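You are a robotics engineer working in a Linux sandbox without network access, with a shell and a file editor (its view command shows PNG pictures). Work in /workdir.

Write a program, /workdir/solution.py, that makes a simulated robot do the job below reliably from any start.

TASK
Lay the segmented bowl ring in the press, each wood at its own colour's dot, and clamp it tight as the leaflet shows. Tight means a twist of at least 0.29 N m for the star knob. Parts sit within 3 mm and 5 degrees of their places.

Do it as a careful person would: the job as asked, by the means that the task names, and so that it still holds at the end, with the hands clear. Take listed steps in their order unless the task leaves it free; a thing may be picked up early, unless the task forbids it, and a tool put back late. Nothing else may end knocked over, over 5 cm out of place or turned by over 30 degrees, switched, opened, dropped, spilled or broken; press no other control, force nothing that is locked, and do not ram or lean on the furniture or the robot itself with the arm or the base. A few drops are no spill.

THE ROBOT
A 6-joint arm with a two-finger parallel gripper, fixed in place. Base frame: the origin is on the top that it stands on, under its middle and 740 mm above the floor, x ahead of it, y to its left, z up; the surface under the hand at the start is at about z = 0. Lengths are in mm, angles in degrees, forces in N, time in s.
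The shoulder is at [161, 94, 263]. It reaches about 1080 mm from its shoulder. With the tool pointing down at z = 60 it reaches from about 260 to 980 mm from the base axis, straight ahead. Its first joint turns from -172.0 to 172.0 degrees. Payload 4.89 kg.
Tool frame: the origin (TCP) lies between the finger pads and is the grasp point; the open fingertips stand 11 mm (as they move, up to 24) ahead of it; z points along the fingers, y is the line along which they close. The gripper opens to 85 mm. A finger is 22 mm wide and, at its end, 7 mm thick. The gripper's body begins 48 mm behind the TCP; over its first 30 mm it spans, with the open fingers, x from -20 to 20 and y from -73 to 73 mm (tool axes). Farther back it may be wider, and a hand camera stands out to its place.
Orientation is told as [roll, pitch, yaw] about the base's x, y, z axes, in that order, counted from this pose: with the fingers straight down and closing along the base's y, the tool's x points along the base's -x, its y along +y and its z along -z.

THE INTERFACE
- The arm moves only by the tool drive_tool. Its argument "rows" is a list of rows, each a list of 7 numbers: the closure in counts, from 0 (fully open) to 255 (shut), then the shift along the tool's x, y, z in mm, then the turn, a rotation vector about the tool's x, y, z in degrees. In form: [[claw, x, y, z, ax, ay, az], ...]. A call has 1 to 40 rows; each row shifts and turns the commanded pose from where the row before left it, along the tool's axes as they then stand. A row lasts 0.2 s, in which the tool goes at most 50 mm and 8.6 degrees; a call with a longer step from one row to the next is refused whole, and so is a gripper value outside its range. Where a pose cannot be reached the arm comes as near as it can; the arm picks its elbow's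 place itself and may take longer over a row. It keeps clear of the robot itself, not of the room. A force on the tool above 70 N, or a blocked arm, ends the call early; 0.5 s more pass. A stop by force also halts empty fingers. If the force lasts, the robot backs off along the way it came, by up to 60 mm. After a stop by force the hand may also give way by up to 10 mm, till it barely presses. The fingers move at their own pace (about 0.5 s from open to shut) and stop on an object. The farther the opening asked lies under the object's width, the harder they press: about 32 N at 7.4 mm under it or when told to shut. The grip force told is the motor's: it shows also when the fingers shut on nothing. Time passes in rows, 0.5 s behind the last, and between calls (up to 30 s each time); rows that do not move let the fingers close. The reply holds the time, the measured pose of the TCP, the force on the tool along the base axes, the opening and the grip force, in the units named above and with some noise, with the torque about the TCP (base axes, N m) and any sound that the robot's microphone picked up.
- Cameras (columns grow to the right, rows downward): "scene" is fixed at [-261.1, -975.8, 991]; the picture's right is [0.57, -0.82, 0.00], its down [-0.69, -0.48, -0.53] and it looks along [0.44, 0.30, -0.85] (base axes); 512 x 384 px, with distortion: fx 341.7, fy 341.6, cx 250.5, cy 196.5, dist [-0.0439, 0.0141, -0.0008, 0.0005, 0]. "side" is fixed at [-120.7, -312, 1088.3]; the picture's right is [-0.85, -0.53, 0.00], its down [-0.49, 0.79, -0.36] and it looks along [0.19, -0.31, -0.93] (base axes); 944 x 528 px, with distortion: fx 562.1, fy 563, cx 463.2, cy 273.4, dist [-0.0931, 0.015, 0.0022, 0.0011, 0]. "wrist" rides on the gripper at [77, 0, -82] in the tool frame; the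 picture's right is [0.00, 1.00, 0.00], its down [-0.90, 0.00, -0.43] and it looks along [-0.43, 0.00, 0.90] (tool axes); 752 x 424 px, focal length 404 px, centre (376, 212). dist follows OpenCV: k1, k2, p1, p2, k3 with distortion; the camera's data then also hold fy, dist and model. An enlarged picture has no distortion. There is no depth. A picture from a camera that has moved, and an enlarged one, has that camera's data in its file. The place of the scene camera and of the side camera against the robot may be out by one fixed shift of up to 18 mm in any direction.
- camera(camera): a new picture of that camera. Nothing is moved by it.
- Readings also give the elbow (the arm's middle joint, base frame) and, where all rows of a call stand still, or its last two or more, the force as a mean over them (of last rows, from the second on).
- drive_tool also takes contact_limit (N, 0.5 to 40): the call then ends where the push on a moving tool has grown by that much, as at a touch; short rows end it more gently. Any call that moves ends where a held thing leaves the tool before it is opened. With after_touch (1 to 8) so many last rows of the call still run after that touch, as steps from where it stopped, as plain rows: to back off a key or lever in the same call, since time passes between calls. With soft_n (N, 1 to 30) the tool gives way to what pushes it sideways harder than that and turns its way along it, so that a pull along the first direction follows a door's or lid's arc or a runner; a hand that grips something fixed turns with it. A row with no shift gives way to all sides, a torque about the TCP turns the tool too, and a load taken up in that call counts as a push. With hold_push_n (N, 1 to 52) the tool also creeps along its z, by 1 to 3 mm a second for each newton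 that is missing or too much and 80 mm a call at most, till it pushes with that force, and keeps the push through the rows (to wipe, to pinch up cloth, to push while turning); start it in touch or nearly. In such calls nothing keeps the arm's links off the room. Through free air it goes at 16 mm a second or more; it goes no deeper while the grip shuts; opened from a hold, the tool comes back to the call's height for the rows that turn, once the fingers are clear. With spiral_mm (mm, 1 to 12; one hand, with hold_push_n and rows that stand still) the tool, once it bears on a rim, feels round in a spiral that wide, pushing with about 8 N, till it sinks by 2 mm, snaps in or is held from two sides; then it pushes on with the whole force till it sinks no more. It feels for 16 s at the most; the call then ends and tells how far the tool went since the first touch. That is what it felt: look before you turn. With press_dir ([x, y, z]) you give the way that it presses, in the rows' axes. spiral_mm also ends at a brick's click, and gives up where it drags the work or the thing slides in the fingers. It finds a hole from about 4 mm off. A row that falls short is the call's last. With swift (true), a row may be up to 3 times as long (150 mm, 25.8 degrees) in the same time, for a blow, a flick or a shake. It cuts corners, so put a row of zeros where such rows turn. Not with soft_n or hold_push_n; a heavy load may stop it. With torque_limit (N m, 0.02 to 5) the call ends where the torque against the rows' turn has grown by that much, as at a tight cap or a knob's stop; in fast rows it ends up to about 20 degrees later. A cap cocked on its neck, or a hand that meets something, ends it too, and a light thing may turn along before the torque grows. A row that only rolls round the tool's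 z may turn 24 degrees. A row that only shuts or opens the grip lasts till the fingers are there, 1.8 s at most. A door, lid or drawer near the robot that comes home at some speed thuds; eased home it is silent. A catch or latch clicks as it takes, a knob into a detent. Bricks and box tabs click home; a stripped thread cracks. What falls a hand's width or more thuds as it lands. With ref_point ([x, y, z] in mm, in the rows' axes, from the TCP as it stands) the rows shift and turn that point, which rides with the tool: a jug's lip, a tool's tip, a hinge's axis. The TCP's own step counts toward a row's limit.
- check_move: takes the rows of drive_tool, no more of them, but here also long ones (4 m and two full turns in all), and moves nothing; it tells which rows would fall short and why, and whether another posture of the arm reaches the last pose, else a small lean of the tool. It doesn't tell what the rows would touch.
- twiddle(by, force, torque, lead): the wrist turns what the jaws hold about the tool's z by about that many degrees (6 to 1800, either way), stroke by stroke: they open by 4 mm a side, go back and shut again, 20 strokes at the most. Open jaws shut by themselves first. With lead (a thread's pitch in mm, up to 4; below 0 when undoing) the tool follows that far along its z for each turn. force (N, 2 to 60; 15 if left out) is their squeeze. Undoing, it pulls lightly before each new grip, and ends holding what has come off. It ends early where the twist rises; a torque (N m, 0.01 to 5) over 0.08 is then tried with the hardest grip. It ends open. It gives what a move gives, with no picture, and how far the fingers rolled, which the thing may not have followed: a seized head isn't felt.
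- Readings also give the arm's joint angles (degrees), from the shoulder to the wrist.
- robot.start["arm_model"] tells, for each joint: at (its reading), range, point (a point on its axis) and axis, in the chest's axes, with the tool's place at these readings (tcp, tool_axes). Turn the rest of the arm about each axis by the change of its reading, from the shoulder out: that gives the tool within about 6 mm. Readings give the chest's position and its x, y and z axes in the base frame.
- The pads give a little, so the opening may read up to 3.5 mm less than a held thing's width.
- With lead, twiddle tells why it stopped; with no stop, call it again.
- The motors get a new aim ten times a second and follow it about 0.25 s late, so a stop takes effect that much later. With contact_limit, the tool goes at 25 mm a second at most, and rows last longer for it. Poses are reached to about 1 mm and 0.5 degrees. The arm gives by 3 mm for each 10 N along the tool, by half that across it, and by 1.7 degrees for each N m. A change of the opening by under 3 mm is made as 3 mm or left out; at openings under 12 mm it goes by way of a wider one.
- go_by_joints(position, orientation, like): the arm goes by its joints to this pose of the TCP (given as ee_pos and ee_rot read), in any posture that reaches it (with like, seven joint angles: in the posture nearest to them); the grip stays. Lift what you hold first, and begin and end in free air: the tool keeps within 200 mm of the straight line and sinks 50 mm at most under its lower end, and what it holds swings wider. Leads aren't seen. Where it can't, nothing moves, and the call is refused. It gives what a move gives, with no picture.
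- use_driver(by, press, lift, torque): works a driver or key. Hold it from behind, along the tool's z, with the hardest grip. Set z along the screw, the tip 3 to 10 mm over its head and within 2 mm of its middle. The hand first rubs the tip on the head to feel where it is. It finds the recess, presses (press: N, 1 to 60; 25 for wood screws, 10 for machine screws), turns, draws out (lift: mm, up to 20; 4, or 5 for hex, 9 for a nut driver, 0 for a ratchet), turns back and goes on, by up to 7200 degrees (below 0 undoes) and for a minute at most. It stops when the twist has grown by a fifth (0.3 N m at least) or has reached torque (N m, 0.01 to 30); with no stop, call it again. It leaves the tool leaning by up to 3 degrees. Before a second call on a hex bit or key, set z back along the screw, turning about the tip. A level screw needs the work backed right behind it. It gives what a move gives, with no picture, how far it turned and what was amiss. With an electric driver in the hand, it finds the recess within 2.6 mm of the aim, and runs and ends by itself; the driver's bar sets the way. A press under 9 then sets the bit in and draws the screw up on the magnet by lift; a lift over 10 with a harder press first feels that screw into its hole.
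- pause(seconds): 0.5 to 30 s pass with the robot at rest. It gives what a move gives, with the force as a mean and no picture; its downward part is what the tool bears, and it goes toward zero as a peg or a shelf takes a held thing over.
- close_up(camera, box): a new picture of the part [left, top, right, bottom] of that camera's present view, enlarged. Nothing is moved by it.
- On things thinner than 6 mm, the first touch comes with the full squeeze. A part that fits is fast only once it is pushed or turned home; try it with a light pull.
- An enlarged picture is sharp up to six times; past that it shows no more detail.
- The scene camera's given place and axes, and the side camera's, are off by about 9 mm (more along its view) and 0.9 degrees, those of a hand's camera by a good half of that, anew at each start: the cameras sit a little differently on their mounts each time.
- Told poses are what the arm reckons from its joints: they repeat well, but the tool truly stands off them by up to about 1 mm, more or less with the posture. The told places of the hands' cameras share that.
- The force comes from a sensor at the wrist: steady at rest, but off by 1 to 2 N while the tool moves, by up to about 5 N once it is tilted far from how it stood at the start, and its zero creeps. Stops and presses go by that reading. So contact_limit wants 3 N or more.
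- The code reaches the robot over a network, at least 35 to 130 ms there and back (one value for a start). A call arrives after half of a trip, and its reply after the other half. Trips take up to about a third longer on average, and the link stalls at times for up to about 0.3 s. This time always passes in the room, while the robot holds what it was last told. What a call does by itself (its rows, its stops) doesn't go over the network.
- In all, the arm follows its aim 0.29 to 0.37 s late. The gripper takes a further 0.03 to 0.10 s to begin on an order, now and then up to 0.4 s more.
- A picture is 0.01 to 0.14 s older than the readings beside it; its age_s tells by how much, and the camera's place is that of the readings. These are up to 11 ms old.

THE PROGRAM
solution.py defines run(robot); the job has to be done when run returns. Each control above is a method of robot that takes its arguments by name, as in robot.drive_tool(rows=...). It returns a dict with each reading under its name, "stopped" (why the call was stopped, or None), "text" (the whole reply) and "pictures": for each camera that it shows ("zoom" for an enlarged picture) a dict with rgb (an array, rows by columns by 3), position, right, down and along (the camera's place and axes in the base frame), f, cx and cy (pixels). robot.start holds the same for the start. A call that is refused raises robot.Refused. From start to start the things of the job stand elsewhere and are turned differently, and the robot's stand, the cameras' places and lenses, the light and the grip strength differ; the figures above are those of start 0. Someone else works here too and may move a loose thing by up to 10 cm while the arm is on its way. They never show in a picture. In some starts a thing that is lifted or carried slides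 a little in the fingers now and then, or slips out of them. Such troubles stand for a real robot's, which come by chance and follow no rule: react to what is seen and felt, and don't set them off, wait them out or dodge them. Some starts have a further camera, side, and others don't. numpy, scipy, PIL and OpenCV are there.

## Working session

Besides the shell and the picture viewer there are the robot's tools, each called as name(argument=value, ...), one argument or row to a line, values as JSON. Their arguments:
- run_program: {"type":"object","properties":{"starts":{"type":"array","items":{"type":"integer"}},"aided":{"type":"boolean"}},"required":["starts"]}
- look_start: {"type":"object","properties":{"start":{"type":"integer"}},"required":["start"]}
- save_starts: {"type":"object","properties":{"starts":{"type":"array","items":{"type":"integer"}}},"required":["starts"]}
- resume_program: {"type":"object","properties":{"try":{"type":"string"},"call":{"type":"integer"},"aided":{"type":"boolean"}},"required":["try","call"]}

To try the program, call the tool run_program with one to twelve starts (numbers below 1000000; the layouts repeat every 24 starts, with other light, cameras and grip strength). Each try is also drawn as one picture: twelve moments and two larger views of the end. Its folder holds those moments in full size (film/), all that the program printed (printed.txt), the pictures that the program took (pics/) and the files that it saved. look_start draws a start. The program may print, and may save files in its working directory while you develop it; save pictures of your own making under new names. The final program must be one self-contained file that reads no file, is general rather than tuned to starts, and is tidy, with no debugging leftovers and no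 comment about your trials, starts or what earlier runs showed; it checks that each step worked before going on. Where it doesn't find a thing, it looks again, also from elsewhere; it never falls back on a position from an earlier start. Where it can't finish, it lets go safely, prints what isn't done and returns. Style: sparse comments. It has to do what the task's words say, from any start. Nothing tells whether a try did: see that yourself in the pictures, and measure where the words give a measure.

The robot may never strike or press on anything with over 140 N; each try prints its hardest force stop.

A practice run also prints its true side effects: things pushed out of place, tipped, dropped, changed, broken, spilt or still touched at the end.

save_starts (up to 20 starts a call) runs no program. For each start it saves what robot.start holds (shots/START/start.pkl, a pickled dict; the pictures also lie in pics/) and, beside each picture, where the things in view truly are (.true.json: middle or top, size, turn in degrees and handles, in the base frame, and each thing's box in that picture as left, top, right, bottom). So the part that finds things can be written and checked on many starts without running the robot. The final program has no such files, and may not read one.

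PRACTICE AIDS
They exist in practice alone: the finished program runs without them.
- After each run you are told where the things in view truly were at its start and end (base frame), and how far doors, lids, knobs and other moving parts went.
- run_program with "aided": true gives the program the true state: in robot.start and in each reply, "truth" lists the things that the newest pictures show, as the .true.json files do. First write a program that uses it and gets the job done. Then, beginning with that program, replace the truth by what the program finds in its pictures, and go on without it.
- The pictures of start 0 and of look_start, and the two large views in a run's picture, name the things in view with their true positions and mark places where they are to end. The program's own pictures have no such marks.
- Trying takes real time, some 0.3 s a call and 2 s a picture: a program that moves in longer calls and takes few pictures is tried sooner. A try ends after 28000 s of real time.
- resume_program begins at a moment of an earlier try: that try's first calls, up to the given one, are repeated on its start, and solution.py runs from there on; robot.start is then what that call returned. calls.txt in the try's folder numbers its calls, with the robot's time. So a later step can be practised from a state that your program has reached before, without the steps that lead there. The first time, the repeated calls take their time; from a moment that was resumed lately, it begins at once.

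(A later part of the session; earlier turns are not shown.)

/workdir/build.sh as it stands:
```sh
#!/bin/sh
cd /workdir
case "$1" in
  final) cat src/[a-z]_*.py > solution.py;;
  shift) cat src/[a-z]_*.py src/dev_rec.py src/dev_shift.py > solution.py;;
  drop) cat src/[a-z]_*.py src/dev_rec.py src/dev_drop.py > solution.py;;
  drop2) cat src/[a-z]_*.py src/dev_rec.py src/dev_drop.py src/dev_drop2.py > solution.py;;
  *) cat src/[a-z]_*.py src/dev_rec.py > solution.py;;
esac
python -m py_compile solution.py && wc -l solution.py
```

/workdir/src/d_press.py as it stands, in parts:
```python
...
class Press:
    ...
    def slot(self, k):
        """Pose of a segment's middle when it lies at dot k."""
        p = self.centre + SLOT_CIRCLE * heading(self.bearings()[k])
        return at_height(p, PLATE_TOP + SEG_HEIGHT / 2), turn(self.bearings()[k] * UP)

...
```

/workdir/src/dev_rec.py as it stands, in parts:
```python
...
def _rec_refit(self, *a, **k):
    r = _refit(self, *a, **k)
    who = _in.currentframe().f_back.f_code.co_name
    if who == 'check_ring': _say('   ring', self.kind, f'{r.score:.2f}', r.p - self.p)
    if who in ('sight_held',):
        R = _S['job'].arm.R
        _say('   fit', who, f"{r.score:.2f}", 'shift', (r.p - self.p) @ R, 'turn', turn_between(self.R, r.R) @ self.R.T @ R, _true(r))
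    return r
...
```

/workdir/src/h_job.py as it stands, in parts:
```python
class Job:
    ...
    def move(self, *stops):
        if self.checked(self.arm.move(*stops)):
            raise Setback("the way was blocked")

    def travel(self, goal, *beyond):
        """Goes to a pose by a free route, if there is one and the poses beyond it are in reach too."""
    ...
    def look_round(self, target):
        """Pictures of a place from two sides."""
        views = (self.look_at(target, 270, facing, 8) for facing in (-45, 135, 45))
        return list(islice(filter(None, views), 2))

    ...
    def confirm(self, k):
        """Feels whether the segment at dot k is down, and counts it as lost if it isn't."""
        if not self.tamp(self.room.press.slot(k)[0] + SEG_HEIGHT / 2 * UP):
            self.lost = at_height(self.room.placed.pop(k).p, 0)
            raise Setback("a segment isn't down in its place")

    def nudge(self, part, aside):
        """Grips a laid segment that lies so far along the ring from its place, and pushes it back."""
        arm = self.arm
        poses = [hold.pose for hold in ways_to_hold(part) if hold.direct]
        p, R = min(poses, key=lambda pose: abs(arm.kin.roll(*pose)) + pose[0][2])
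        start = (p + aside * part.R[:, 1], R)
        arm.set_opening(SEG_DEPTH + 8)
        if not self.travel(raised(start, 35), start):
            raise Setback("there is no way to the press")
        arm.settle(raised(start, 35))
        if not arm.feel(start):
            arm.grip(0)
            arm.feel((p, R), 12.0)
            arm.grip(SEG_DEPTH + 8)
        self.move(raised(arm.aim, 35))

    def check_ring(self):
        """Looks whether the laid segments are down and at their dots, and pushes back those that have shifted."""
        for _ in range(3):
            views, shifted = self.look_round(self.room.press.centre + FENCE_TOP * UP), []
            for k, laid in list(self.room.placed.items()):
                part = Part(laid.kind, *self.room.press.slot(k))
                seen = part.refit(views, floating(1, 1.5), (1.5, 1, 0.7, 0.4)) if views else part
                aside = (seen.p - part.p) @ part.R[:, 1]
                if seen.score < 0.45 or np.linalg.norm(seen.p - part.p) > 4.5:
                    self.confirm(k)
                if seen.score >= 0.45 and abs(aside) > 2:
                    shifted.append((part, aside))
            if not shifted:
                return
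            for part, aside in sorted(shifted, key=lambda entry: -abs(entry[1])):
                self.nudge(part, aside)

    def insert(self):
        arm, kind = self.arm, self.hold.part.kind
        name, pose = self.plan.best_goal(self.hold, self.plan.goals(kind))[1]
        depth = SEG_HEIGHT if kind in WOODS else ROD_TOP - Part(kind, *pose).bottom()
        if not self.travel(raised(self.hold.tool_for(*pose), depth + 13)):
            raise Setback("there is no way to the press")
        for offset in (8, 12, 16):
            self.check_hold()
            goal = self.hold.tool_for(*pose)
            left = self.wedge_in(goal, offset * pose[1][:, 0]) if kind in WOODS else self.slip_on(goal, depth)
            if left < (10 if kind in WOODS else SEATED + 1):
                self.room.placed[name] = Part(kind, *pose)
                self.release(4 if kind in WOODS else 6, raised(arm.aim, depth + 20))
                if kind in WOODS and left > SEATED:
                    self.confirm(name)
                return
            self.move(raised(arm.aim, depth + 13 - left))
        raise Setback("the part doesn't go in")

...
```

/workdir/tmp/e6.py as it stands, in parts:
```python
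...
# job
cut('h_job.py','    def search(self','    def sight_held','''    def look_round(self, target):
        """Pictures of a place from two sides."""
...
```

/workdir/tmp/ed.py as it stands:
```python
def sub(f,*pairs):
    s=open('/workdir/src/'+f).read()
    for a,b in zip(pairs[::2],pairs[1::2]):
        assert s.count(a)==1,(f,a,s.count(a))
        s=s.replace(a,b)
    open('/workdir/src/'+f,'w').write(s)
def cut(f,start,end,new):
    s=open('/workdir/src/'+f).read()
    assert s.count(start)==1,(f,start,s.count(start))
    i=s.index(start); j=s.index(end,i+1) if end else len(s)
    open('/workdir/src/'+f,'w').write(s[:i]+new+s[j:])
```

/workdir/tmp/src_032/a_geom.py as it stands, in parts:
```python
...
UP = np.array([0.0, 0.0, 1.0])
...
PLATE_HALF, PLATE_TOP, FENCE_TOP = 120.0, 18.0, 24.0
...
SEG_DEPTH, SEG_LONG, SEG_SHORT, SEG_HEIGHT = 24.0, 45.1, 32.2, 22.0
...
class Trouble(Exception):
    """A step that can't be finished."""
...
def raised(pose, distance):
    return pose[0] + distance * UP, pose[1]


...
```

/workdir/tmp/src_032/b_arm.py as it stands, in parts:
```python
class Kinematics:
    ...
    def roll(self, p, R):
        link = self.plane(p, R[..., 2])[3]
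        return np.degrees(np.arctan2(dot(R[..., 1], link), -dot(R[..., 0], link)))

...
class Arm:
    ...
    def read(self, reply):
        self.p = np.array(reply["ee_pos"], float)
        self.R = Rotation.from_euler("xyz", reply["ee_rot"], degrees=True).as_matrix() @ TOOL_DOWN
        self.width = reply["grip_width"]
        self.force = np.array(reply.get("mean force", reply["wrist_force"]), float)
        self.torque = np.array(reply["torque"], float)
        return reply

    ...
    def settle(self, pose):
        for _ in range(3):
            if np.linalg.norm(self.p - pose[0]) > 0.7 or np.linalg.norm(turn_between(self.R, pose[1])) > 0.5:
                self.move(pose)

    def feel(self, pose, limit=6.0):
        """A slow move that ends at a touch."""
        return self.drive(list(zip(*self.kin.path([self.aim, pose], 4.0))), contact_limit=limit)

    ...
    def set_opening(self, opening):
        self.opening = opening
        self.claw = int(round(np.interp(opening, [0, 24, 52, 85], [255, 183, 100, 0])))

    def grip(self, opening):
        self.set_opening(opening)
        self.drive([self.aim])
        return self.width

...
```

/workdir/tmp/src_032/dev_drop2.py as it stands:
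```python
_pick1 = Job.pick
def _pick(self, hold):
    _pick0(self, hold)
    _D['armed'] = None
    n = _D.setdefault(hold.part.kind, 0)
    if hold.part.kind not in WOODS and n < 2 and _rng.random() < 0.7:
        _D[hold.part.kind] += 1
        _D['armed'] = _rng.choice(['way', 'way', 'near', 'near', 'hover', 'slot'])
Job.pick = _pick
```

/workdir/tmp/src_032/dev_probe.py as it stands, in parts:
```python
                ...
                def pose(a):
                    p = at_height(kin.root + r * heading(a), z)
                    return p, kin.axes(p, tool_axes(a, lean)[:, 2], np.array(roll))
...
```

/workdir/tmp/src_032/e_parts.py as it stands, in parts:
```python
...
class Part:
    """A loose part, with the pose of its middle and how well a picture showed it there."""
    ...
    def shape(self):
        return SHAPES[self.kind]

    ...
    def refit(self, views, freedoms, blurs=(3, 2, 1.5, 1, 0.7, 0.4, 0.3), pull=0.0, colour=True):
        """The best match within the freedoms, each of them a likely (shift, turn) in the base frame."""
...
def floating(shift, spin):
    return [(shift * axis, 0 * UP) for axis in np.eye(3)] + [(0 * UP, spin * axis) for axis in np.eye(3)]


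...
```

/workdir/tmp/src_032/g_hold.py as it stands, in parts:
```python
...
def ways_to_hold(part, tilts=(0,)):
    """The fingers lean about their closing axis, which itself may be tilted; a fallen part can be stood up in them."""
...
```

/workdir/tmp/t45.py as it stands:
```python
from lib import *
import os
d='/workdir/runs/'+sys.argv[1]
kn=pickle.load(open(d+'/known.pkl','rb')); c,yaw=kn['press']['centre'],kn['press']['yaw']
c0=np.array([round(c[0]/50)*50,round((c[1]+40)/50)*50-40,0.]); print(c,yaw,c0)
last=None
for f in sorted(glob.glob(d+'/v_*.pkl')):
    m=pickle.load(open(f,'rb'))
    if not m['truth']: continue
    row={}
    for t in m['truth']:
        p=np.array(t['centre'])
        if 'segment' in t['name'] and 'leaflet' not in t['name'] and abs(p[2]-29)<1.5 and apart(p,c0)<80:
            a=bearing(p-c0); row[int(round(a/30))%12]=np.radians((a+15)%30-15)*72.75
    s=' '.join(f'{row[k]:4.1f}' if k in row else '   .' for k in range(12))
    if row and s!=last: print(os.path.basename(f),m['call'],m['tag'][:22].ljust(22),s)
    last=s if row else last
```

```bash
cd /workdir; for s in 102 98 153 158; do echo == $s; grep -h "calibrate" runs/033_start$s/log.txt | tail -2 | sed 's/array(.*)//' | cut -c1-150; sed -n '/FORCED/,/approach disc/p' runs/033_start$s/log.txt | grep -v "look\|notice" | awk '!/ring/ || 1' | cut -c1-130 | awk '/ring/{printf "%s ", $0; n++; if(n%12==0) print ""; next} {print}' | sed 's/\[[0-9]* [0-9]*s\]    ring [a-z]* //g' | cut -c1-330; done; cd tmp; python t45.py 033_start102 | tail -4 | cut -c1-130;  python t45.py 033_start98 | tail -4 | cut -c1-130
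```

```text
== 102
[17 19s] calibrate -> [-1.1 -3.8  1.1 -0.3  0.5 -1.2] [ 299.4 -489.4   -0.1] 0.84 [12, 12, 11, 9]
[29 34s] calibrate -> [-1.1 -2.9  0.9 -0.3  0.3 -0.4] [ 299.3 -489.4    0.1] 0.07 [12, 12, 11, 9, 10, 10]
[296 426s] FORCED SHIFT 1 3.5
[299 433s] feel [ 362.3 -453.    49.8] -> None at [ 362.4 -453.2   50.1] F[ 0.3 -0.6  0.1]
[301 435s] feel [ 360.5 -450.    49.8] 12.0 -> None at [ 361.  -450.9   50.3] F[ 1.  -3.1  0. ]
[303 437s] nudge maple[ 360.5 -450.    29. ] y30 s0.00 -3.5 -> None 
0.64 [-0.6 -0.2  0.8] 0.72 [-0.2 -1.5 -0.1] 0.63 [-0.3  0.5  2.4] 0.63 [ 0.6 -0.3  1.3] 0.58 [ 0.6 -0.4  0.7] 0.64 [-0.8  1.5 -1.2] 0.65 [0.  1.7 0.9] 0.61 [-0.6 -0.1  1. ] 0.57 [ 0.2 -0.7  0.9] 0.58 [-0.7 -0.5  1.1] 0.68 [-1.   0.7  0.2] 0.71 [ 0.5 -0.7  1.4] 
[312 452s] approach disc -> Hold(disc[ 331.8 -181.5   16. ] y0 s0.75 tcp[ 331.8 -181.5   36.3] lean0 w46/62 direct=True) true-est 
== 98
[17 20s] calibrate -> [ 1.3 -5.8 -0.7  0.5  0.1  0.5] [ 250.2 -590.6    0.3] -0.45 [12, 12, 11, 9]
[29 34s] calibrate -> [ 1.  -6.6 -0.5  0.6  0.3 -0. ] [ 250.3 -590.5   -0.1] 0.07 [12, 12, 11, 9, 11, 11]
[337 476s] FORCED SHIFT 3 -3.5
[340 483s] feel [ 250.2 -517.8   49.8] -> None at [ 250.4 -517.9   49.3] F[-0.3  0.  -0.1]
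[342 485s] feel [ 253.7 -517.8   49.8] 12.0 -> None at [ 252.3 -517.8   49.7] F[-3.6 -0.5 -0.3]
[344 488s] nudge maple[ 253.7 -517.8   29. ] y90 s0.00 3.5 -> None 
0.68 [-0.1 -0.9 -1. ] 0.63 [-0.3  0.3  0.3] 0.59 [ 0.6 -0.8  0.1] 0.60 [ 0.6 -0.4 -0.4] 0.54 [ 0.1 -0.9 -0.2] 0.64 [ 2.1  0.4 -1.4] 0.63 [ 0.6 -1.3 -0.2] 0.66 [ 2.1  0.8 -0.1] 0.53 [ 0.1 -1.7  0.2] 0.57 [ 1.4 -0.2 -0.2] 0.60 [-0.  -0.2  0.2] 0.51 [-0.9 -0.3  0.2] 
[353 506s] feel [ 252.3 -517.8   49.8] -> None at [ 252.2 -517.9   49.2] F[-0.1 -0.2 -0.3]
[355 508s] feel [ 250.2 -517.8   49.8] 12.0 -> None at [ 250.2 -517.7   49.6] F[ 0.3  1.8 -0.6]
[357 510s] nudge maple[ 250.2 -517.8   29. ] y90 s0.00 -2.1466602776105574 -> None 
0.69 [-0.4 -0.8 -0.7] 0.61 [-0.9  0.4  0.6] 0.58 [ 0.  -0.6  0.7] 0.58 [ 0.2 -0.5 -0.3] 0.53 [-0.2 -0.9 -0.1] 0.60 [ 1.2  0.5 -0.3] 0.63 [ 0.4 -1.3 -0.2] 0.64 [0.1 0.8 0.1] 0.52 [-0.2 -1.5  0.8] 0.57 [ 0.9 -0.1  0.4] 0.58 [-0.1 -0.2  0.8] 0.50 [-1.2 -0.4  0.5] 
[366 523s] approach disc -> Hold(disc[ 297.4 -256.4   16. ] y0 s0.66 tcp[ 297.4 -256.4   36.3] lean0 w46/62 direct=True) true-est 
== 153
[17 22s] calibrate -> [ 4.   0.4 -1.8  0.  -0.4  0.5] [ 629.8 -205.     0.1] 44.76 [12, 12, 11, 8]
[29 38s] calibrate -> [ 3.9 -0.1 -1.7  0.  -0.3  0.2] [ 629.8 -204.9   -0.1] 45.08 [12, 12, 11, 8, 12, 10]
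[283 417s] FORCED SHIFT 1 3.5
[289 428s] feel [ 648.5 -134.6   49.8] -> None at [ 648.7 -134.7   49.8] F[ 0.3  0.3 -0.2]
[291 430s] feel [ 645.1 -133.7   49.8] 12.0 -> None at [ 646.  -134.2   49.3] F[ 2.9 -1.4  0. ]
[293 432s] nudge maple[ 645.1 -133.7   29. ] y75 s0.00 -3.5 -> None 
0.60 [ 0.2 -0.1  0.7] 0.64 [-0.6 -0.4 -0.9] 0.73 [ 0.7 -0.6 -0.9] 0.62 [ 0.7 -0.  -0.3] 0.56 [-0.1 -0.1  0.7] 0.67 [-2.1  0.7 -1.6] 0.61 [ 0.3 -0.3 -0.1] 0.68 [ 1.3 -0.5 -0.9] 0.56 [ 1.  -0.3  0.3] 0.61 [-2.2  1.   0.3] 0.65 [-2.   0.2 -1. ] 0.53 [-0.4 -1.1 -0.3] 
[302 451s] feel [ 646.3 -134.    49.8] -> None at [ 645.7 -134.2   49.4] F[ 0.5  0.2 -0.3]
[304 453s] feel [ 648.5 -134.6   49.8] 12.0 -> None at [ 648.3 -134.6   49.1] F[0.2 0.3 0.4]
[306 456s] nudge maple[ 648.5 -134.6   29. ] y75 s0.00 2.3341897042267945 -> None 
0.61 [0.2 0.1 0.2] 0.64 [-0.5 -0.6 -1. ] 0.73 [ 0.7 -0.7 -0.9] 0.62 [ 0.7 -0.1 -0.2] 0.57 [-0.2 -0.1  0.4] 0.67 [-1.9  0.7 -1.6] 0.61 [ 0.1 -0.5 -0.5] 0.68 [ 1.2 -0.5 -1.1] 0.56 [ 1.  -0.3  0.1] 0.62 [ 0.1  1.  -0.4] 0.65 [-1.9  0.1 -1.1] 0.55 [-0.6 -1.  -0.5] 
[315 471s] approach disc -> Hold(disc[487.7  28.1  16. ] y0 s0.71 tcp[487.7  28.1  36.3] lean0 w46/62 direct=True) true-est [ 0.3 
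== 158
[17 21s] calibrate -> [-5.9  3.8 -1.5  0.2  0.2  0.2] [ 593.9 -240.3    0. ] 44.74 [12, 12, 11, 8]
[29 37s] calibrate -> [-6.5  3.1 -1.6  0.3  0.3 -0.1] [ 593.8 -240.3   -0.2] 45.02 [12, 12, 11, 8, 12, 11]
[288 418s] FORCED SHIFT 2 3.5
[291 424s] feel [ 574.9 -170.    49.8] -> None at [ 574.9 -170.    49.6] F[-1.   0.4  0.5]
[293 426s] feel [ 571.5 -170.9   49.8] 12.0 -> None at [ 572.7 -171.    49.8] F[3.3 0.4 0.4]
[295 428s] nudge walnut[ 571.5 -170.9   29. ] y105 s0.00 -3.5 -> None 
0.74 [ 0.2 -0.7 -0.1] 0.65 [-0.6 -1.6 -0.3] 0.63 [-0.1 -0.   1.1] 0.58 [-0.4 -0.2  1.3] 0.63 [ 0.8 -0.2  0.2] 0.63 [-2.7  0.2 -1.5] 0.63 [-0.9 -1.2 -0.1] 0.65 [0.7 0.1 0.2] 0.59 [ 0.6 -0.6 -0.1] 0.64 [-0.   0.9 -0.4] 0.55 [-0.6 -1.7 -0.3] 0.63 [-1.9 -1.1 -0.1] 
[304 447s] feel [ 572.5 -170.7   49.8] -> None at [ 572.4 -171.    50. ] F[-0.6  0.1  0.2]
[306 450s] feel [ 574.9 -170.    49.8] 12.0 -> None at [ 574.7 -169.8   49.6] F[-1.1 -0.1  0.8]
[308 452s] nudge walnut[ 574.9 -170.    29. ] y105 s0.00 2.522100347363573 -> None 
[312 459s] feel [ 540.8 -190.3   49.8] -> None at [ 540.9 -190.6   49.4] F[-0.7  0.3  0.2]
[314 461s] feel [ 542.3 -188.8   49.8] 12.0 -> None at [ 542.7 -188.7   49.7] F[-0.8 -0.4  0.3]
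[316 464s] nudge maple[ 542.3 -188.8   29. ] y135 s0.00 2.1145199874631806 -> None 
0.74 [ 0.2 -0.7 -0.1] 0.67 [-0.7 -1.8  0.2] 0.63 [-0.4 -0.1  1.4] 0.58 [-0.5 -0.3  1.1] 0.65 [ 0.7 -0.   0.4] 0.64 [-0.5  1.3 -1.2] 0.63 [-0.4 -1.2  0.2] 0.67 [ 1.  -0.3 -0.3] 0.59 [ 0.5 -0.7  0.1] 0.64 [ 0.1  0.7 -0.2] 0.55 [-0.5 -1.8  0.4] 0.68 [-0.4  0.4  0.2] 
[325 478s] approach disc -> Hold(disc[330.8 -54.6  16. ] y0 s0.71 tcp[331.5 -57.   38.1] lean12 w46/62 direct=False) true-est [ 0.
v_041.pkl 226 approach_step_work      0.0 -0.3  1.7    .  0.5    .  0.0  1.1 -0.5    . -0.3  0.3
v_044.pkl 246 approach_step_work      0.0 -0.3  1.7    .  0.5  0.3  0.0  1.1 -0.5    . -0.3  0.3
v_047.pkl 269 approach_step_work      0.0 -0.3  0.3  0.0  0.5  0.3  0.0  1.1 -0.5    . -0.3  0.3
v_051.pkl 306 look_at_<genexpr>_look  0.0  1.9  1.7  1.0  0.5  0.3  0.0  1.1 -0.5  1.0  0.5  0.3
v_046.pkl 290 approach_step_work     -1.0 -0.3 -0.5 -1.0  0.0    .  0.0    .  0.3  0.0 -0.8 -0.5
v_049.pkl 308 approach_step_work     -1.0 -0.3 -0.5 -1.0  0.0    .  0.0  0.5  0.8  0.0 -0.8 -0.5
v_053.pkl 347 look_at_<genexpr>_look -1.0 -1.7 -1.9 -2.0  0.0  0.3  0.0  0.5  0.8  0.0 -0.8 -0.5
v_055.pkl 360 look_at_<genexpr>_look -1.0 -1.7 -1.9  0.0  0.0  0.3  0.0  0.5  0.8  0.0 -0.8 -0.5
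```

```bash
cd /workdir/tmp; cat > e.py <<'E'
from ed import *
cut('h_job.py', "    def nudge(self, part, aside):\n", "    def insert(self):\n", '''    def nudge(self, part, aside):
        """Grips a laid segment that lies so far along the ring from its place, and pushes it back."""
        arm, opening = self.arm, SEG_DEPTH + 8
        poses = [hold.pose for hold in ways_to_hold(part) if hold.direct and hold.opening == opening]
        arm.set_opening(opening)
        for p, R in sorted(poses, key=lambda pose: abs(arm.kin.roll(*pose)) + pose[0][2]):
            start = (p + aside * part.R[:, 1], R)
            if self.travel(raised(start, 35), start):
                arm.settle(raised(start, 35))
                if not arm.feel(start):
                    arm.grip(0)
                    arm.feel((p, R), 12.0)
                    arm.grip(opening)
                return self.move(raised(arm.aim, 35))

    def inspect_ring(self):
        """Feels the segments that don't look to be down; returns those that lie beside their dots, the worst first."""
        views, shifted = self.look_round(self.room.press.centre + FENCE_TOP * UP), []
        for k, laid in list(self.room.placed.items()):
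            part = Part(laid.kind, *self.room.press.slot(k))
            seen = part.refit(views, floating(1, 1.5), (1.5, 1, 0.7, 0.4)) if views else part
            aside = (seen.p - part.p) @ part.R[:, 1]
            if seen.score < 0.45 or np.linalg.norm(seen.p - part.p) > 4.5:
                self.confirm(k)
            if seen.score >= 0.45 and abs(aside) > 2:
                shifted.append((part, aside))
        return sorted(shifted, key=lambda entry: -abs(entry[1]))

    def check_ring(self):
        for _ in range(3):
            shifted = self.inspect_ring()
            if not shifted:
                return
            for part, aside in shifted:
                self.nudge(part, aside)
        if any(abs(aside) > 3 for _, aside in self.inspect_ring()):
            raise Trouble("a segment can't be brought to its dot")

''')
sub('dev_rec.py', "if who == 'check_ring':", "if who == 'inspect_ring':")
E
python e.py; cd ..; awk '{print $1,$2,$4}' runs/032_start206/calls.txt | awk '{s=substr($3,1,2); if (s=="ca") printf "\n%s %s ", $1, $2; else printf "%s", substr(s,1,1)}' | tr '\n' '|' | cut -c1-2500
```

```text
cdcd|5 4.7 cd|8 8.8 cd|11 12.4 cd|14 16.0 cd|17 19.8 cd|20 23.2 cd|23 25.6 cd|26 31.6 cd|29 33.9 cd|32 51.5 ddd|36 58.5 dcd|40 62.1 ddddddcd|49 72.6 dddd|54 80.0 dcd|58 84.2 dddddddddcd|70 99.0 ddd|74 105.9 dcd|78 109.5 cd|81 115.1 cdddddd|89 131.9 dcd|93 136.5 ddddddddcddddcd|109 160.8 dddddd|116 171.2 dcd|120 174.8 ddddddcd|129 185.8 ddddcdddddcd|142 204.1 ddd|146 210.9 dcd|150 216.3 ddddddcd|159 228.8 dddddcdddddcd|173 249.5 ddd|177 256.6 dcd|181 260.8 ddddddcd|190 271.4 ddd|194 277.8 dcd|198 281.0 ddddddcd|207 291.5 ddd|211 298.2 dcd|215 301.6 ddddddcd|224 312.4 ddd|228 319.1 dcd|232 323.1 dddddddcd|242 337.0 ddd|246 343.7 dcd|250 347.9 ddddddcd|259 358.8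 dddddd|266 368.3 dcd|270 373.9 dddddddcd|280 386.7 ddddcddcdcd|292 404.1 cd|295 409.7 cdddd|301 427.1 dcd|305 432.3 dddddddddcddddcd|322 458.2 cd|325 463.8 cd|328 467.4 ddddcdddddcd|341 492.3 cd|344 497.9 cd|347 502.0 ddd|351 509.0 dcd|355 513.1 ddddcd|362 523.0 dddd|367 531.2 dcd|371 535.0 dddddcd|379 544.6 ddd|383 551.6 dcd|387 555.4 ddddddcdddddddddddddddddddddddddddddddddddddddddddddddddddddddddddddddcddddcd
```

View /workdir/runs/032_start206/film.png

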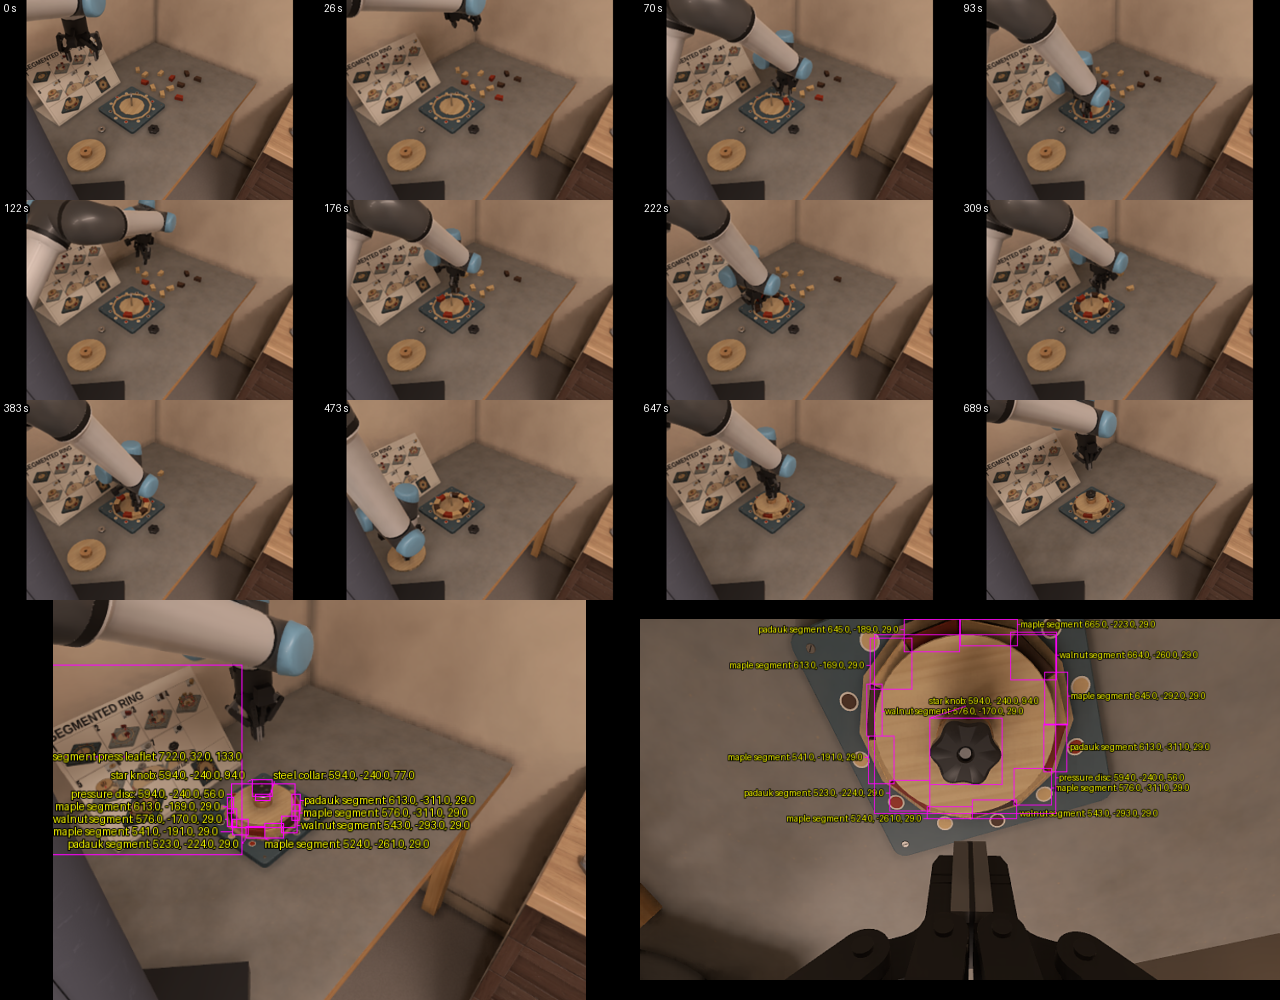

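```bash
cd /workdir; sed -n 281,293p runs/032_start206/calls.txt; cat > solution.py <<'E'
def run(robot):
    print(robot.start["text"][:700])
E
```

```text
281 388.2 s drive_tool
282 392.0 s drive_tool
283 393.1 s drive_tool
284 394.1 s drive_tool
285 394.2 s check_move
286 395.9 s drive_tool
287 398.4 s drive_tool
288 398.5 s check_move
289 402.9 s drive_tool
290 403.0 s check_move
291 404.1 s drive_tool
292 404.1 s camera
293 404.2 s check_move
```

resume_program(
  try="032_start206",
  call=289,
)

```text
start 206: the program ran to its end; ended at 403 s after 0 calls; force stops 0; side effects: none; picture: runs/034_start206/film.png
truly, at the start (base frame, mm): maple segment middle [731.0, -454.0, 11.0], turned 22.0 degrees; walnut segment middle [759.0, -515.0, 11.0], turned -33.0 degrees; maple segment middle [929.0, -278.0, 11.0], turned -87.0 degrees; padauk segment middle [800.0, -313.0, 11.0], turned -30.0 degrees; maple segment middle [745.0, -356.0, 11.0], turned -80.0 degrees; walnut segment middle [868.0, -574.0, 11.0], turned 94.0 degrees; maple segment middle [877.0, -322.0, 11.0], turned 51.0 degrees; padauk segment middle [649.0, -489.0, 11.0], turned 154.0 degrees; maple segment middle [685.0, -401.0, 11.0], turned -90.0 degrees; walnut segment middle [807.0, -629.0, 11.0], turned 144.0 degrees; maple segment middle [883.0, -417.0, 11.0], turned 54.0 degrees; padauk segment middle [828.0, -475.0, 11.0], turned -124.0 degrees; pressure disc middle [331.0, -55.0, 16.0], turned 127.0 degrees; steel collar middle [464.0, -102.0, 5.0], turned -70.0 degrees; star knob middle [435.0, -335.0, 12.0], turned -75.0 degrees; segment press leaflet middle [722.0, 32.0, 133.0], turned -40.0 degrees
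truly, at the end (base frame, mm): maple segment middle [665.0, -223.0, 29.0], turned 15.0 degrees; walnut segment middle [664.0, -260.0, 29.0], turned -15.0 degrees; maple segment middle [524.0, -260.0, 29.0], turned -164.0 degrees; padauk segment middle [644.0, -188.0, 29.0], turned 45.0 degrees; maple segment middle [645.0, -292.0, 29.0], turned -45.0 degrees; walnut segment middle [574.0, -171.0, 29.0], turned 105.0 degrees; maple segment middle [611.0, -170.0, 29.0], turned 75.0 degrees; padauk segment middle [523.0, -222.0, 29.0], turned 166.0 degrees; maple segment middle [575.0, -311.0, 29.0], turned -104.0 degrees; walnut segment middle [543.0, -292.0, 29.0], turned -134.0 degrees; maple segment middle [731.0, -383.0, 11.0], turned 63.0 degrees; padauk segment middle [613.0, -311.0, 29.0], turned -74.0 degrees; pressure disc middle [331.0, -55.0, 16.0], turned 127.0 degrees; steel collar middle [464.0, -102.0, 5.0], turned -70.0 degrees; star knob middle [435.0, -335.0, 12.0], turned -75.0 degrees; segment press leaflet middle [722.0, 32.0, 133.0], turned -40.0 degrees
time_s: 402.9
ee_pos: [735.4, -395.2, 157.2]
ee_rot: [-0.2, 7.8, 105.4]
wrist_force: [-0.6, 0.8, -1.0]
torque: [-0.14, -0.1, 0.01]
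grip_width: 85.1
gripper_force: 0.0
joint angles: [-38.8, 44.7, 0.0, 72.5, 123.6, 94.4, -144.4]
elbow: [296.9, -181.9, 565.0]
joints allow a turn about the tool's z of: [320.0, -30.0]
chest position: [0.1, -0.1, 262.9]
chest axes: [[1.0, 0.0, 0.0], [0.0, 1.0, 0.0], [0.0, 0.0, 1.0]]
```

```bash
cd /workdir; ./build.sh; ls tmp/*.png pics | head -40; ls runs/00[1-3]*/pics | head -60
```

```text
1693 solution.py
tmp/a.png
tmp/b.png
tmp/m_scene_0.png
tmp/m_scene_12.png
tmp/m_side_0.png
tmp/m_side_12.png
tmp/m_side_18.png
tmp/m_side_6.png
tmp/top_0.png
tmp/top_12.png

pics:
000_scene.json
000_scene.png
000_side.json
000_side.png
000_wrist.json
000_wrist.png
001_zoom.json
001_zoom.png
002_zoom.json
002_zoom.png
003_zoom.json
003_zoom.png
004_zoom.json
004_zoom.png
005_zoom.json
005_zoom.png
006_zoom.json
006_zoom.png
```

```bash
cd /workdir; ls runs | head -8; ls runs/001*/ runs/001*/* runs/002*/pics runs/003*/pics 2>/dev/null | grep -v json | head -70 | tr '\n' ' '; cd tmp; python - <<'E'
import cv2,glob
fs=sorted(glob.glob('/workdir/pics/*zoom.png'))
import numpy as np
ims=[cv2.resize(cv2.imread(f),(500,300)) for f in fs]
while len(ims)%3: ims.append(ims[0]*0)
cv2.imwrite('a.png',np.vstack([np.hstack(ims[i:i+3]) for i in range(0,len(ims),3)]))
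E
```

```text
003_start1
004_start1
005_start1
006_start1
007_start1
008_start24
008_start28
008_start33
runs/003_start1/pics: 000_scene.png 000_side.png 000_wrist.png 001_zoom.png 002_zoom.png 003_zoom.png 004_zoom.png 005_zoom.png 006_zoom.png Traceback (most recent call last):
  File "<stdin>", line 6, in <module>
    return _nx.concatenate(arrs, 0, dtype=dtype, casting=casting)
           ~~~~~~~~~~~~~~~^^^^^^^^^^^^^^^^^^^^^^^^^^^^^^^^^^^^^^^
ValueError: need at least one array to concatenate
```

View /workdir/tmp/a.png

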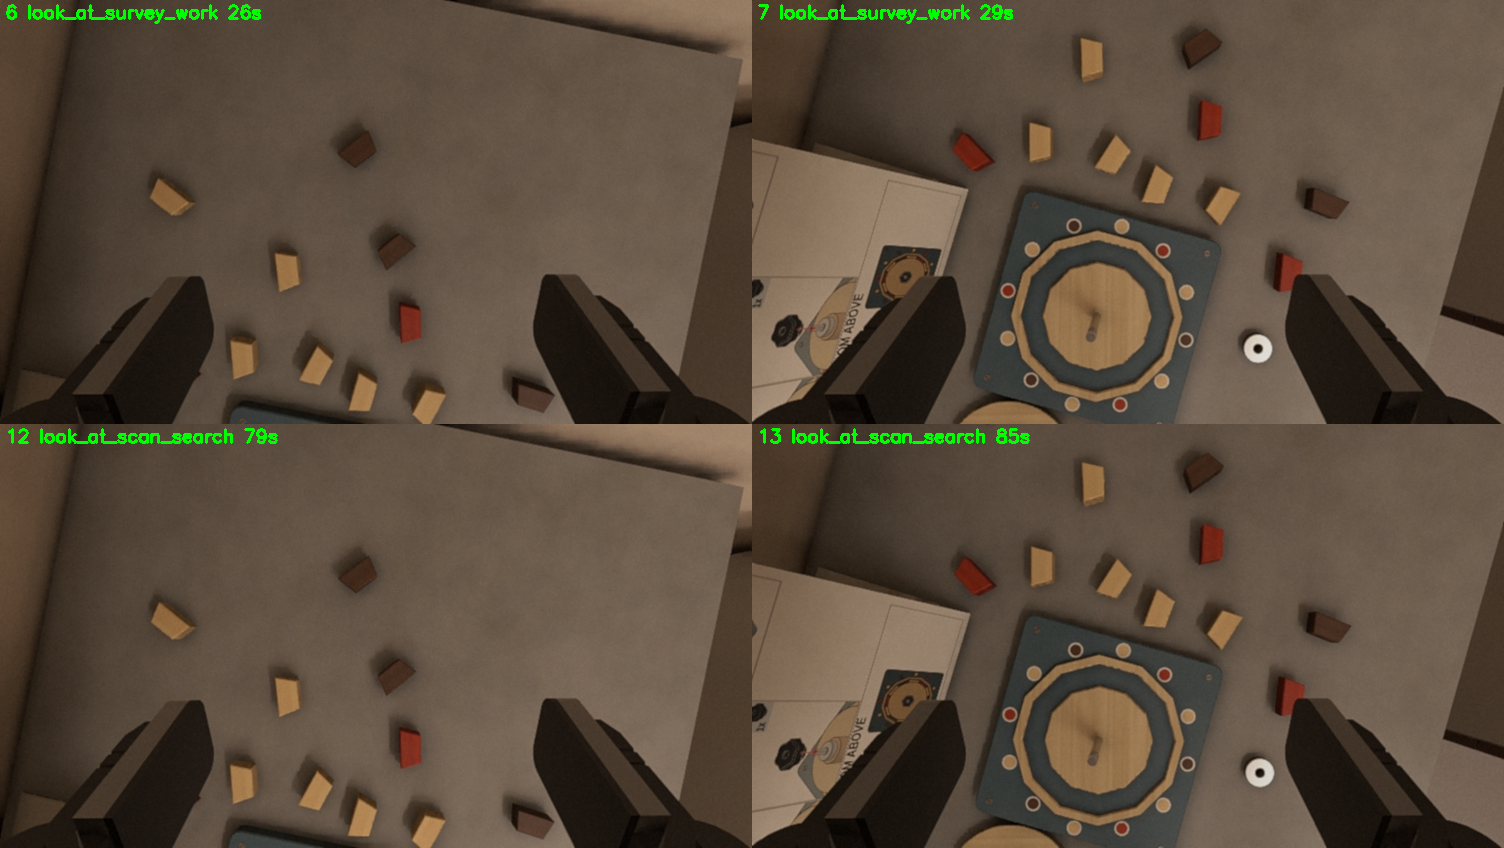

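```bash
cd /workdir/tmp; python - <<'E'
import cv2,glob
import numpy as np
fs=sorted(glob.glob('/workdir/runs/003_start1/pics/*zoom.png'))
print([cv2.imread(f).shape for f in fs])
ims=[cv2.imread(f) for f in fs]; ims=[cv2.resize(i,(500,int(500*i.shape[0]/i.shape[1]))) for i in ims]
H=max(i.shape[0] for i in ims); ims=[np.pad(i,((0,H-i.shape[0]),(0,0),(0,0))) for i in ims]
cv2.imwrite('a.png',np.vstack([np.hstack(ims[i:i+3]) for i in range(0,len(ims),3)]))
E
```

```text
[(523, 944, 3), (523, 944, 3), (523, 944, 3), (523, 944, 3), (523, 944, 3), (523, 944, 3)]
```

View /workdir/tmp/a.png

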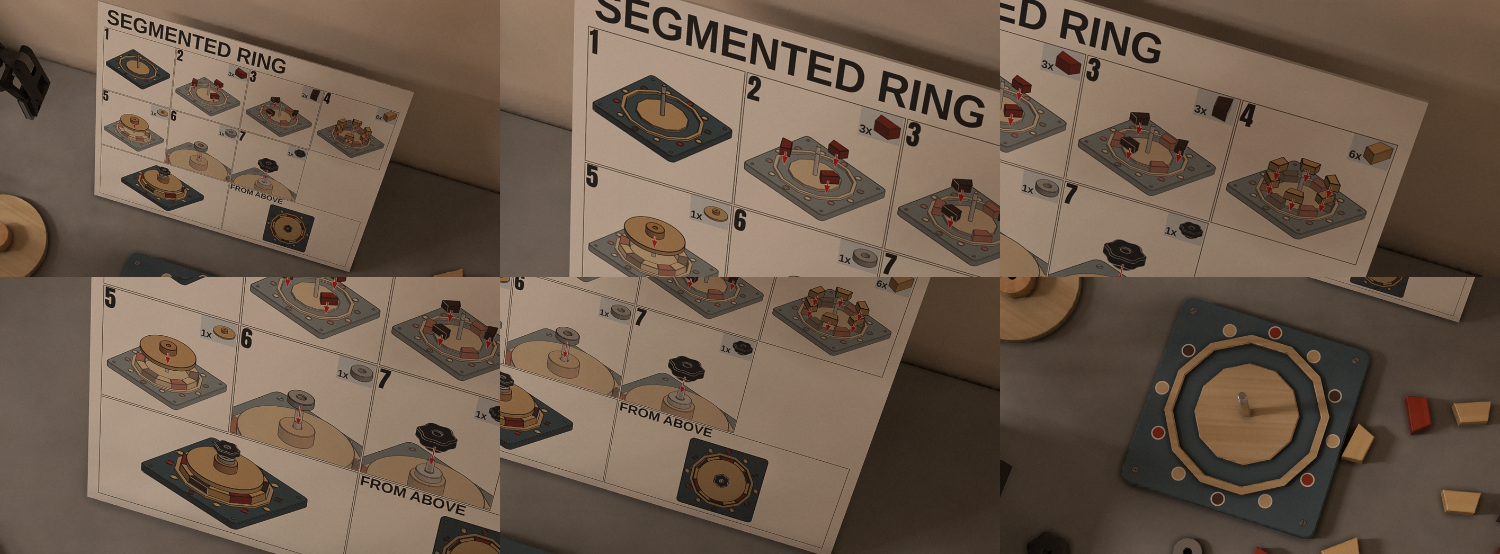

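```bash
cd /workdir; ./build.sh shift
```

```text
1706 solution.py
```

run_program(
  starts=[164,165,166,168],
  aided=true,
)

```text
start 164: the program ran to its end; ended at 747 s after 480 calls; force stops 0; side effects: none; picture: runs/035_start164/film.png
truly, at the start (base frame, mm): maple segment middle [769.0, -443.0, 11.0], turned 100.0 degrees; walnut segment middle [613.0, -571.0, 11.0], turned 120.0 degrees; maple segment middle [900.0, -365.0, 11.0], turned -167.0 degrees; padauk segment middle [893.0, -276.0, 11.0], turned -89.0 degrees; maple segment middle [834.0, -326.0, 11.0], turned 31.0 degrees; walnut segment middle [895.0, -570.0, 11.0], turned 10.0 degrees; maple segment middle [901.0, -439.0, 11.0], turned 47.0 degrees; padauk segment middle [684.0, -483.0, 11.0], turned 107.0 degrees; maple segment middle [754.0, -367.0, 11.0], turned -17.0 degrees; walnut segment middle [740.0, -551.0, 11.0], turned -15.0 degrees; maple segment middle [876.0, -491.0, 11.0], turned 108.0 degrees; padauk segment middle [1025.0, -406.0, 11.0], turned 115.0 degrees; pressure disc middle [370.0, -47.0, 16.0], turned 132.0 degrees; steel collar middle [487.0, -132.0, 5.0], turned 115.0 degrees; star knob middle [587.0, -25.0, 12.0], turned -59.0 degrees; green pencil middle [413.0, 179.0, 86.0], turned 135.0 degrees
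truly, at the end (base frame, mm): maple segment middle [613.0, -189.0, 29.0], turned 134.0 degrees; walnut segment middle [612.0, -291.0, 29.0], turned -136.0 degrees; maple segment middle [594.0, -258.0, 29.0], turned -166.0 degrees; padauk segment middle [685.0, -311.0, 29.0], turned -76.0 degrees; maple segment middle [736.0, -222.0, 29.0], turned 15.0 degrees; walnut segment middle [646.0, -170.0, 29.0], turned 105.0 degrees; maple segment middle [717.0, -292.0, 29.0], turned -45.0 degrees; padauk segment middle [594.0, -221.0, 29.0], turned 164.0 degrees; maple segment middle [646.0, -311.0, 29.0], turned -105.0 degrees; walnut segment middle [736.0, -259.0, 29.0], turned -15.0 degrees; maple segment middle [685.0, -171.0, 29.0], turned 75.0 degrees; padauk segment middle [717.0, -190.0, 29.0], turned 45.0 degrees; pressure disc middle [665.0, -240.0, 56.0], turned 132.0 degrees; steel collar middle [665.0, -240.0, 77.0], turned 115.0 degrees; star knob middle [665.0, -240.0, 94.0], turned -128.0 degrees; segment press leaflet middle [890.0, -41.0, 133.0], turned -44.0 degrees
maple: the part wasn't gripped
end: tight=True placed=15 t=747s calls=480 pics=65 cpu=59

start 165: the program ran to its end; ended at 721 s after 463 calls; force stops 0; side effects: none; picture: runs/035_start165/film.png
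truly, at the start (base frame, mm): maple segment middle [243.0, -790.0, 11.0], turned -4.0 degrees; walnut segment middle [143.0, -806.0, 11.0], turned -45.0 degrees; maple segment middle [376.0, -830.0, 11.0], turned -171.0 degrees; padauk segment middle [404.0, -722.0, 11.0], turned -1.0 degrees; maple segment middle [306.0, -734.0, 11.0], turned -5.0 degrees; walnut segment middle [256.0, -898.0, 11.0], turned -107.0 degrees; maple segment middle [357.0, -763.0, 11.0], turned 0.0 degrees; padauk segment middle [149.0, -733.0, 11.0], turned -71.0 degrees; maple segment middle [231.0, -706.0, 11.0], turned 16.0 degrees; walnut segment middle [155.0, -962.0, 11.0], turned 153.0 degrees; maple segment middle [334.0, -983.0, 11.0], turned -99.0 degrees; padauk segment middle [329.0, -891.0, 11.0], turned 0.0 degrees; pressure disc middle [398.0, -277.0, 16.0], turned 69.0 degrees; steel collar middle [29.0, -578.0, 5.0], turned -161.0 degrees; star knob middle [202.0, -296.0, 12.0], turned -18.0 degrees; green pencil middle [419.0, -65.0, 86.0], turned 90.0 degrees
truly, at the end (base frame, mm): maple segment middle [300.0, -467.0, 29.0], turned 89.0 degrees; walnut segment middle [336.0, -603.0, 29.0], turned -60.0 degrees; maple segment middle [236.0, -575.0, 29.0], turned -150.0 degrees; padauk segment middle [373.0, -540.0, 29.0], turned 0.0 degrees; maple segment middle [363.0, -577.0, 29.0], turned -30.0 degrees; walnut segment middle [227.0, -538.0, 29.0], turned 179.0 degrees; maple segment middle [300.0, -613.0, 29.0], turned -90.0 degrees; padauk segment middle [264.0, -603.0, 29.0], turned -120.0 degrees; maple segment middle [363.0, -504.0, 29.0], turned 30.0 degrees; walnut segment middle [336.0, -476.0, 29.0], turned 59.0 degrees; maple segment middle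 [237.0, -502.0, 29.0], turned 149.0 degrees; padauk segment middle [264.0, -476.0, 29.0], turned 119.0 degrees; pressure disc middle [300.0, -541.0, 56.0], turned 39.0 degrees; steel collar middle [300.0, -540.0, 77.0], turned -132.0 degrees; star knob middle [300.0, -540.0, 94.0], turned -48.0 degrees; segment press leaflet middle [550.0, -634.0, 133.0], turned -92.0 degrees
padauk: the part wasn't gripped
walnut: the part slipped out
end: tight=True placed=15 t=721s calls=463 pics=66 cpu=59

start 166: the program ran to its end; ended at 669 s after 435 calls; force stops 0; side effects: none; picture: runs/035_start166/film.png
truly, at the start (base frame, mm): maple segment middle [222.0, -830.0, 11.0], turned -48.0 degrees; walnut segment middle [91.0, -838.0, 11.0], turned -84.0 degrees; maple segment middle [362.0, -840.0, 11.0], turned -10.0 degrees; padauk segment middle [340.0, -776.0, 11.0], turned -7.0 degrees; maple segment middle [288.0, -771.0, 11.0], turned -12.0 degrees; walnut segment middle [177.0, -902.0, 11.0], turned 11.0 degrees; maple segment middle [310.0, -857.0, 11.0], turned 5.0 degrees; padauk segment middle [85.0, -718.0, 11.0], turned -42.0 degrees; maple segment middle [193.0, -756.0, 11.0], turned 168.0 degrees; walnut segment middle [17.0, -834.0, 11.0], turned -40.0 degrees; maple segment middle [413.0, -924.0, 11.0], turned 28.0 degrees; padauk segment middle [284.0, -923.0, 11.0], turned -19.0 degrees; pressure disc middle [298.0, -354.0, 16.0], turned -176.0 degrees; steel collar middle [74.0, -421.0, 5.0], turned -96.0 degrees; star knob middle [167.0, -234.0, 12.0], turned -29.0 degrees
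truly, at the end (base frame, mm): maple segment middle [250.0, -663.0, 29.0], turned -90.0 degrees; walnut segment middle [286.0, -653.0, 29.0], turned -60.0 degrees; maple segment middle [250.0, -517.0, 29.0], turned 90.0 degrees; padauk segment middle [323.0, -590.0, 29.0], turned 0.0 degrees; maple segment middle [313.0, -626.0, 29.0], turned -30.0 degrees; walnut segment middle [287.0, -526.0, 29.0], turned 60.0 degrees; maple segment middle [313.0, -553.0, 29.0], turned 30.0 degrees; padauk segment middle [215.0, -653.0, 29.0], turned -120.0 degrees; maple segment middle [186.0, -625.0, 29.0], turned -151.0 degrees; walnut segment middle [177.0, -589.0, 29.0], turned 179.0 degrees; maple segment middle [187.0, -553.0, 29.0], turned 149.0 degrees; padauk segment middle [214.0, -526.0, 29.0], turned 120.0 degrees; pressure disc middle [250.0, -590.0, 56.0], turned -176.0 degrees; steel collar middle [250.0, -590.0, 77.0], turned -75.0 degrees; star knob middle [250.0, -590.0, 94.0], turned -66.0 degrees; segment press leaflet middle [532.0, -603.0, 133.0], turned -85.0 degrees
end: tight=True placed=15 t=669s calls=435 pics=61 cpu=43

start 168: the program ran to its end; ended at 661 s after 430 calls; force stops 0; side effects: none; picture: runs/035_start168/film.png
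truly, at the start (base frame, mm): maple segment middle [205.0, -798.0, 11.0], turned 91.0 degrees; walnut segment middle [71.0, -793.0, 11.0], turned 58.0 degrees; maple segment middle [336.0, -869.0, 11.0], turned -129.0 degrees; padauk segment middle [398.0, -715.0, 11.0], turned 105.0 degrees; maple segment middle [271.0, -719.0, 11.0], turned -178.0 degrees; walnut segment middle [284.0, -807.0, 11.0], turned 71.0 degrees; maple segment middle [389.0, -798.0, 11.0], turned -158.0 degrees; padauk segment middle [87.0, -716.0, 11.0], turned -65.0 degrees; maple segment middle [184.0, -731.0, 11.0], turned -90.0 degrees; walnut segment middle [29.0, -858.0, 11.0], turned -34.0 degrees; maple segment middle [473.0, -935.0, 11.0], turned -59.0 degrees; padauk segment middle [200.0, -970.0, 11.0], turned -156.0 degrees; pressure disc middle [322.0, -314.0, 16.0], turned 84.0 degrees; steel collar middle [45.0, -597.0, 5.0], turned 79.0 degrees; star knob middle [109.0, -242.0, 12.0], turned -113.0 degrees; green pencil middle [369.0, -65.0, 86.0], turned 90.0 degrees
truly, at the end (base frame, mm): maple segment middle [250.0, -466.0, 29.0], turned 90.0 degrees; walnut segment middle [178.0, -539.0, 29.0], turned 180.0 degrees; maple segment middle [252.0, -613.0, 29.0], turned -90.0 degrees; padauk segment middle [214.0, -476.0, 29.0], turned 120.0 degrees; maple segment middle [187.0, -576.0, 29.0], turned -150.0 degrees; walnut segment middle [286.0, -476.0, 29.0], turned 60.0 degrees; maple segment middle [187.0, -503.0, 29.0], turned 150.0 degrees; padauk segment middle [214.0, -603.0, 29.0], turned -120.0 degrees; maple segment middle [314.0, -576.0, 29.0], turned -30.0 degrees; walnut segment middle [288.0, -602.0, 29.0], turned -60.0 degrees; maple segment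 middle [313.0, -502.0, 29.0], turned 30.0 degrees; padauk segment middle [324.0, -540.0, 29.0], turned 0.0 degrees; pressure disc middle [250.0, -541.0, 56.0], turned 85.0 degrees; steel collar middle [250.0, -540.0, 77.0], turned 108.0 degrees; star knob middle [250.0, -540.0, 94.0], turned -126.0 degrees; segment press leaflet middle [548.0, -633.0, 133.0], turned -91.0 degrees
end: tight=True placed=15 t=661s calls=430 pics=60 cpu=44
```

```bash
cd /workdir; grep -h "FORCED\|nudge\|wiggle\|STOP" runs/035*/log.txt | cut -c1-120; ./build.sh final; python - <<'E'
s=open('/workdir/solution.py').read()
print(max(len(l) for l in s.splitlines()), 'open(' in s, 'truth' in s)
E
md5sum solution.py; cp solution.py tmp/final_036.py
```

```text
[334 498s] FORCED SHIFT 7 -3.5
[341 512s] nudge maple[ 642.6 -310.3   29. ] y-105 s0.00 3.5 -> None 
[355 535s] nudge maple[ 646.  -311.2   29. ] y-105 s0.00 -2.00838814332588 -> None 
[461 727s] STOP stopped in row 14: the torque grew by the amount asked; the commanded pose is now the measured one [664.
[152 232s] STOP stopped in row 6: the held thing left the tool; the commanded pose is now the measured one [136.5, -778.
[334 501s] FORCED SHIFT 7 -3.5
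[341 512s] nudge maple[ 234.7 -573.2   29. ] y-150 s0.00 3.5 -> None 
[445 701s] STOP stopped in row 15: the torque grew by the amount asked; the commanded pose is now the measured one [299.
[279 406s] FORCED SHIFT 6 -3.5
[289 421s] nudge maple[ 246.3 -662.3   29. ] y-90 s0.00 3.5 -> None 
[302 442s] nudge padauk[ 213.4 -652.6   29. ] y-120 s0.00 -2.0102516288317203 -> None 
[419 651s] STOP stopped in row 15: the torque grew by the amount asked; the commanded pose is now the measured one [250.
[283 421s] FORCED SHIFT 1 3.5
[290 430s] nudge maple[ 311.9 -498.7   29. ] y30 s0.00 -3.5 -> None 
[411 640s] STOP stopped in row 14: the torque grew by the amount asked; the commanded pose is now the measured one [249.
1597 solution.py
122 False False
9e3e9abc8e6ff62a467725161edc322e  solution.py
```

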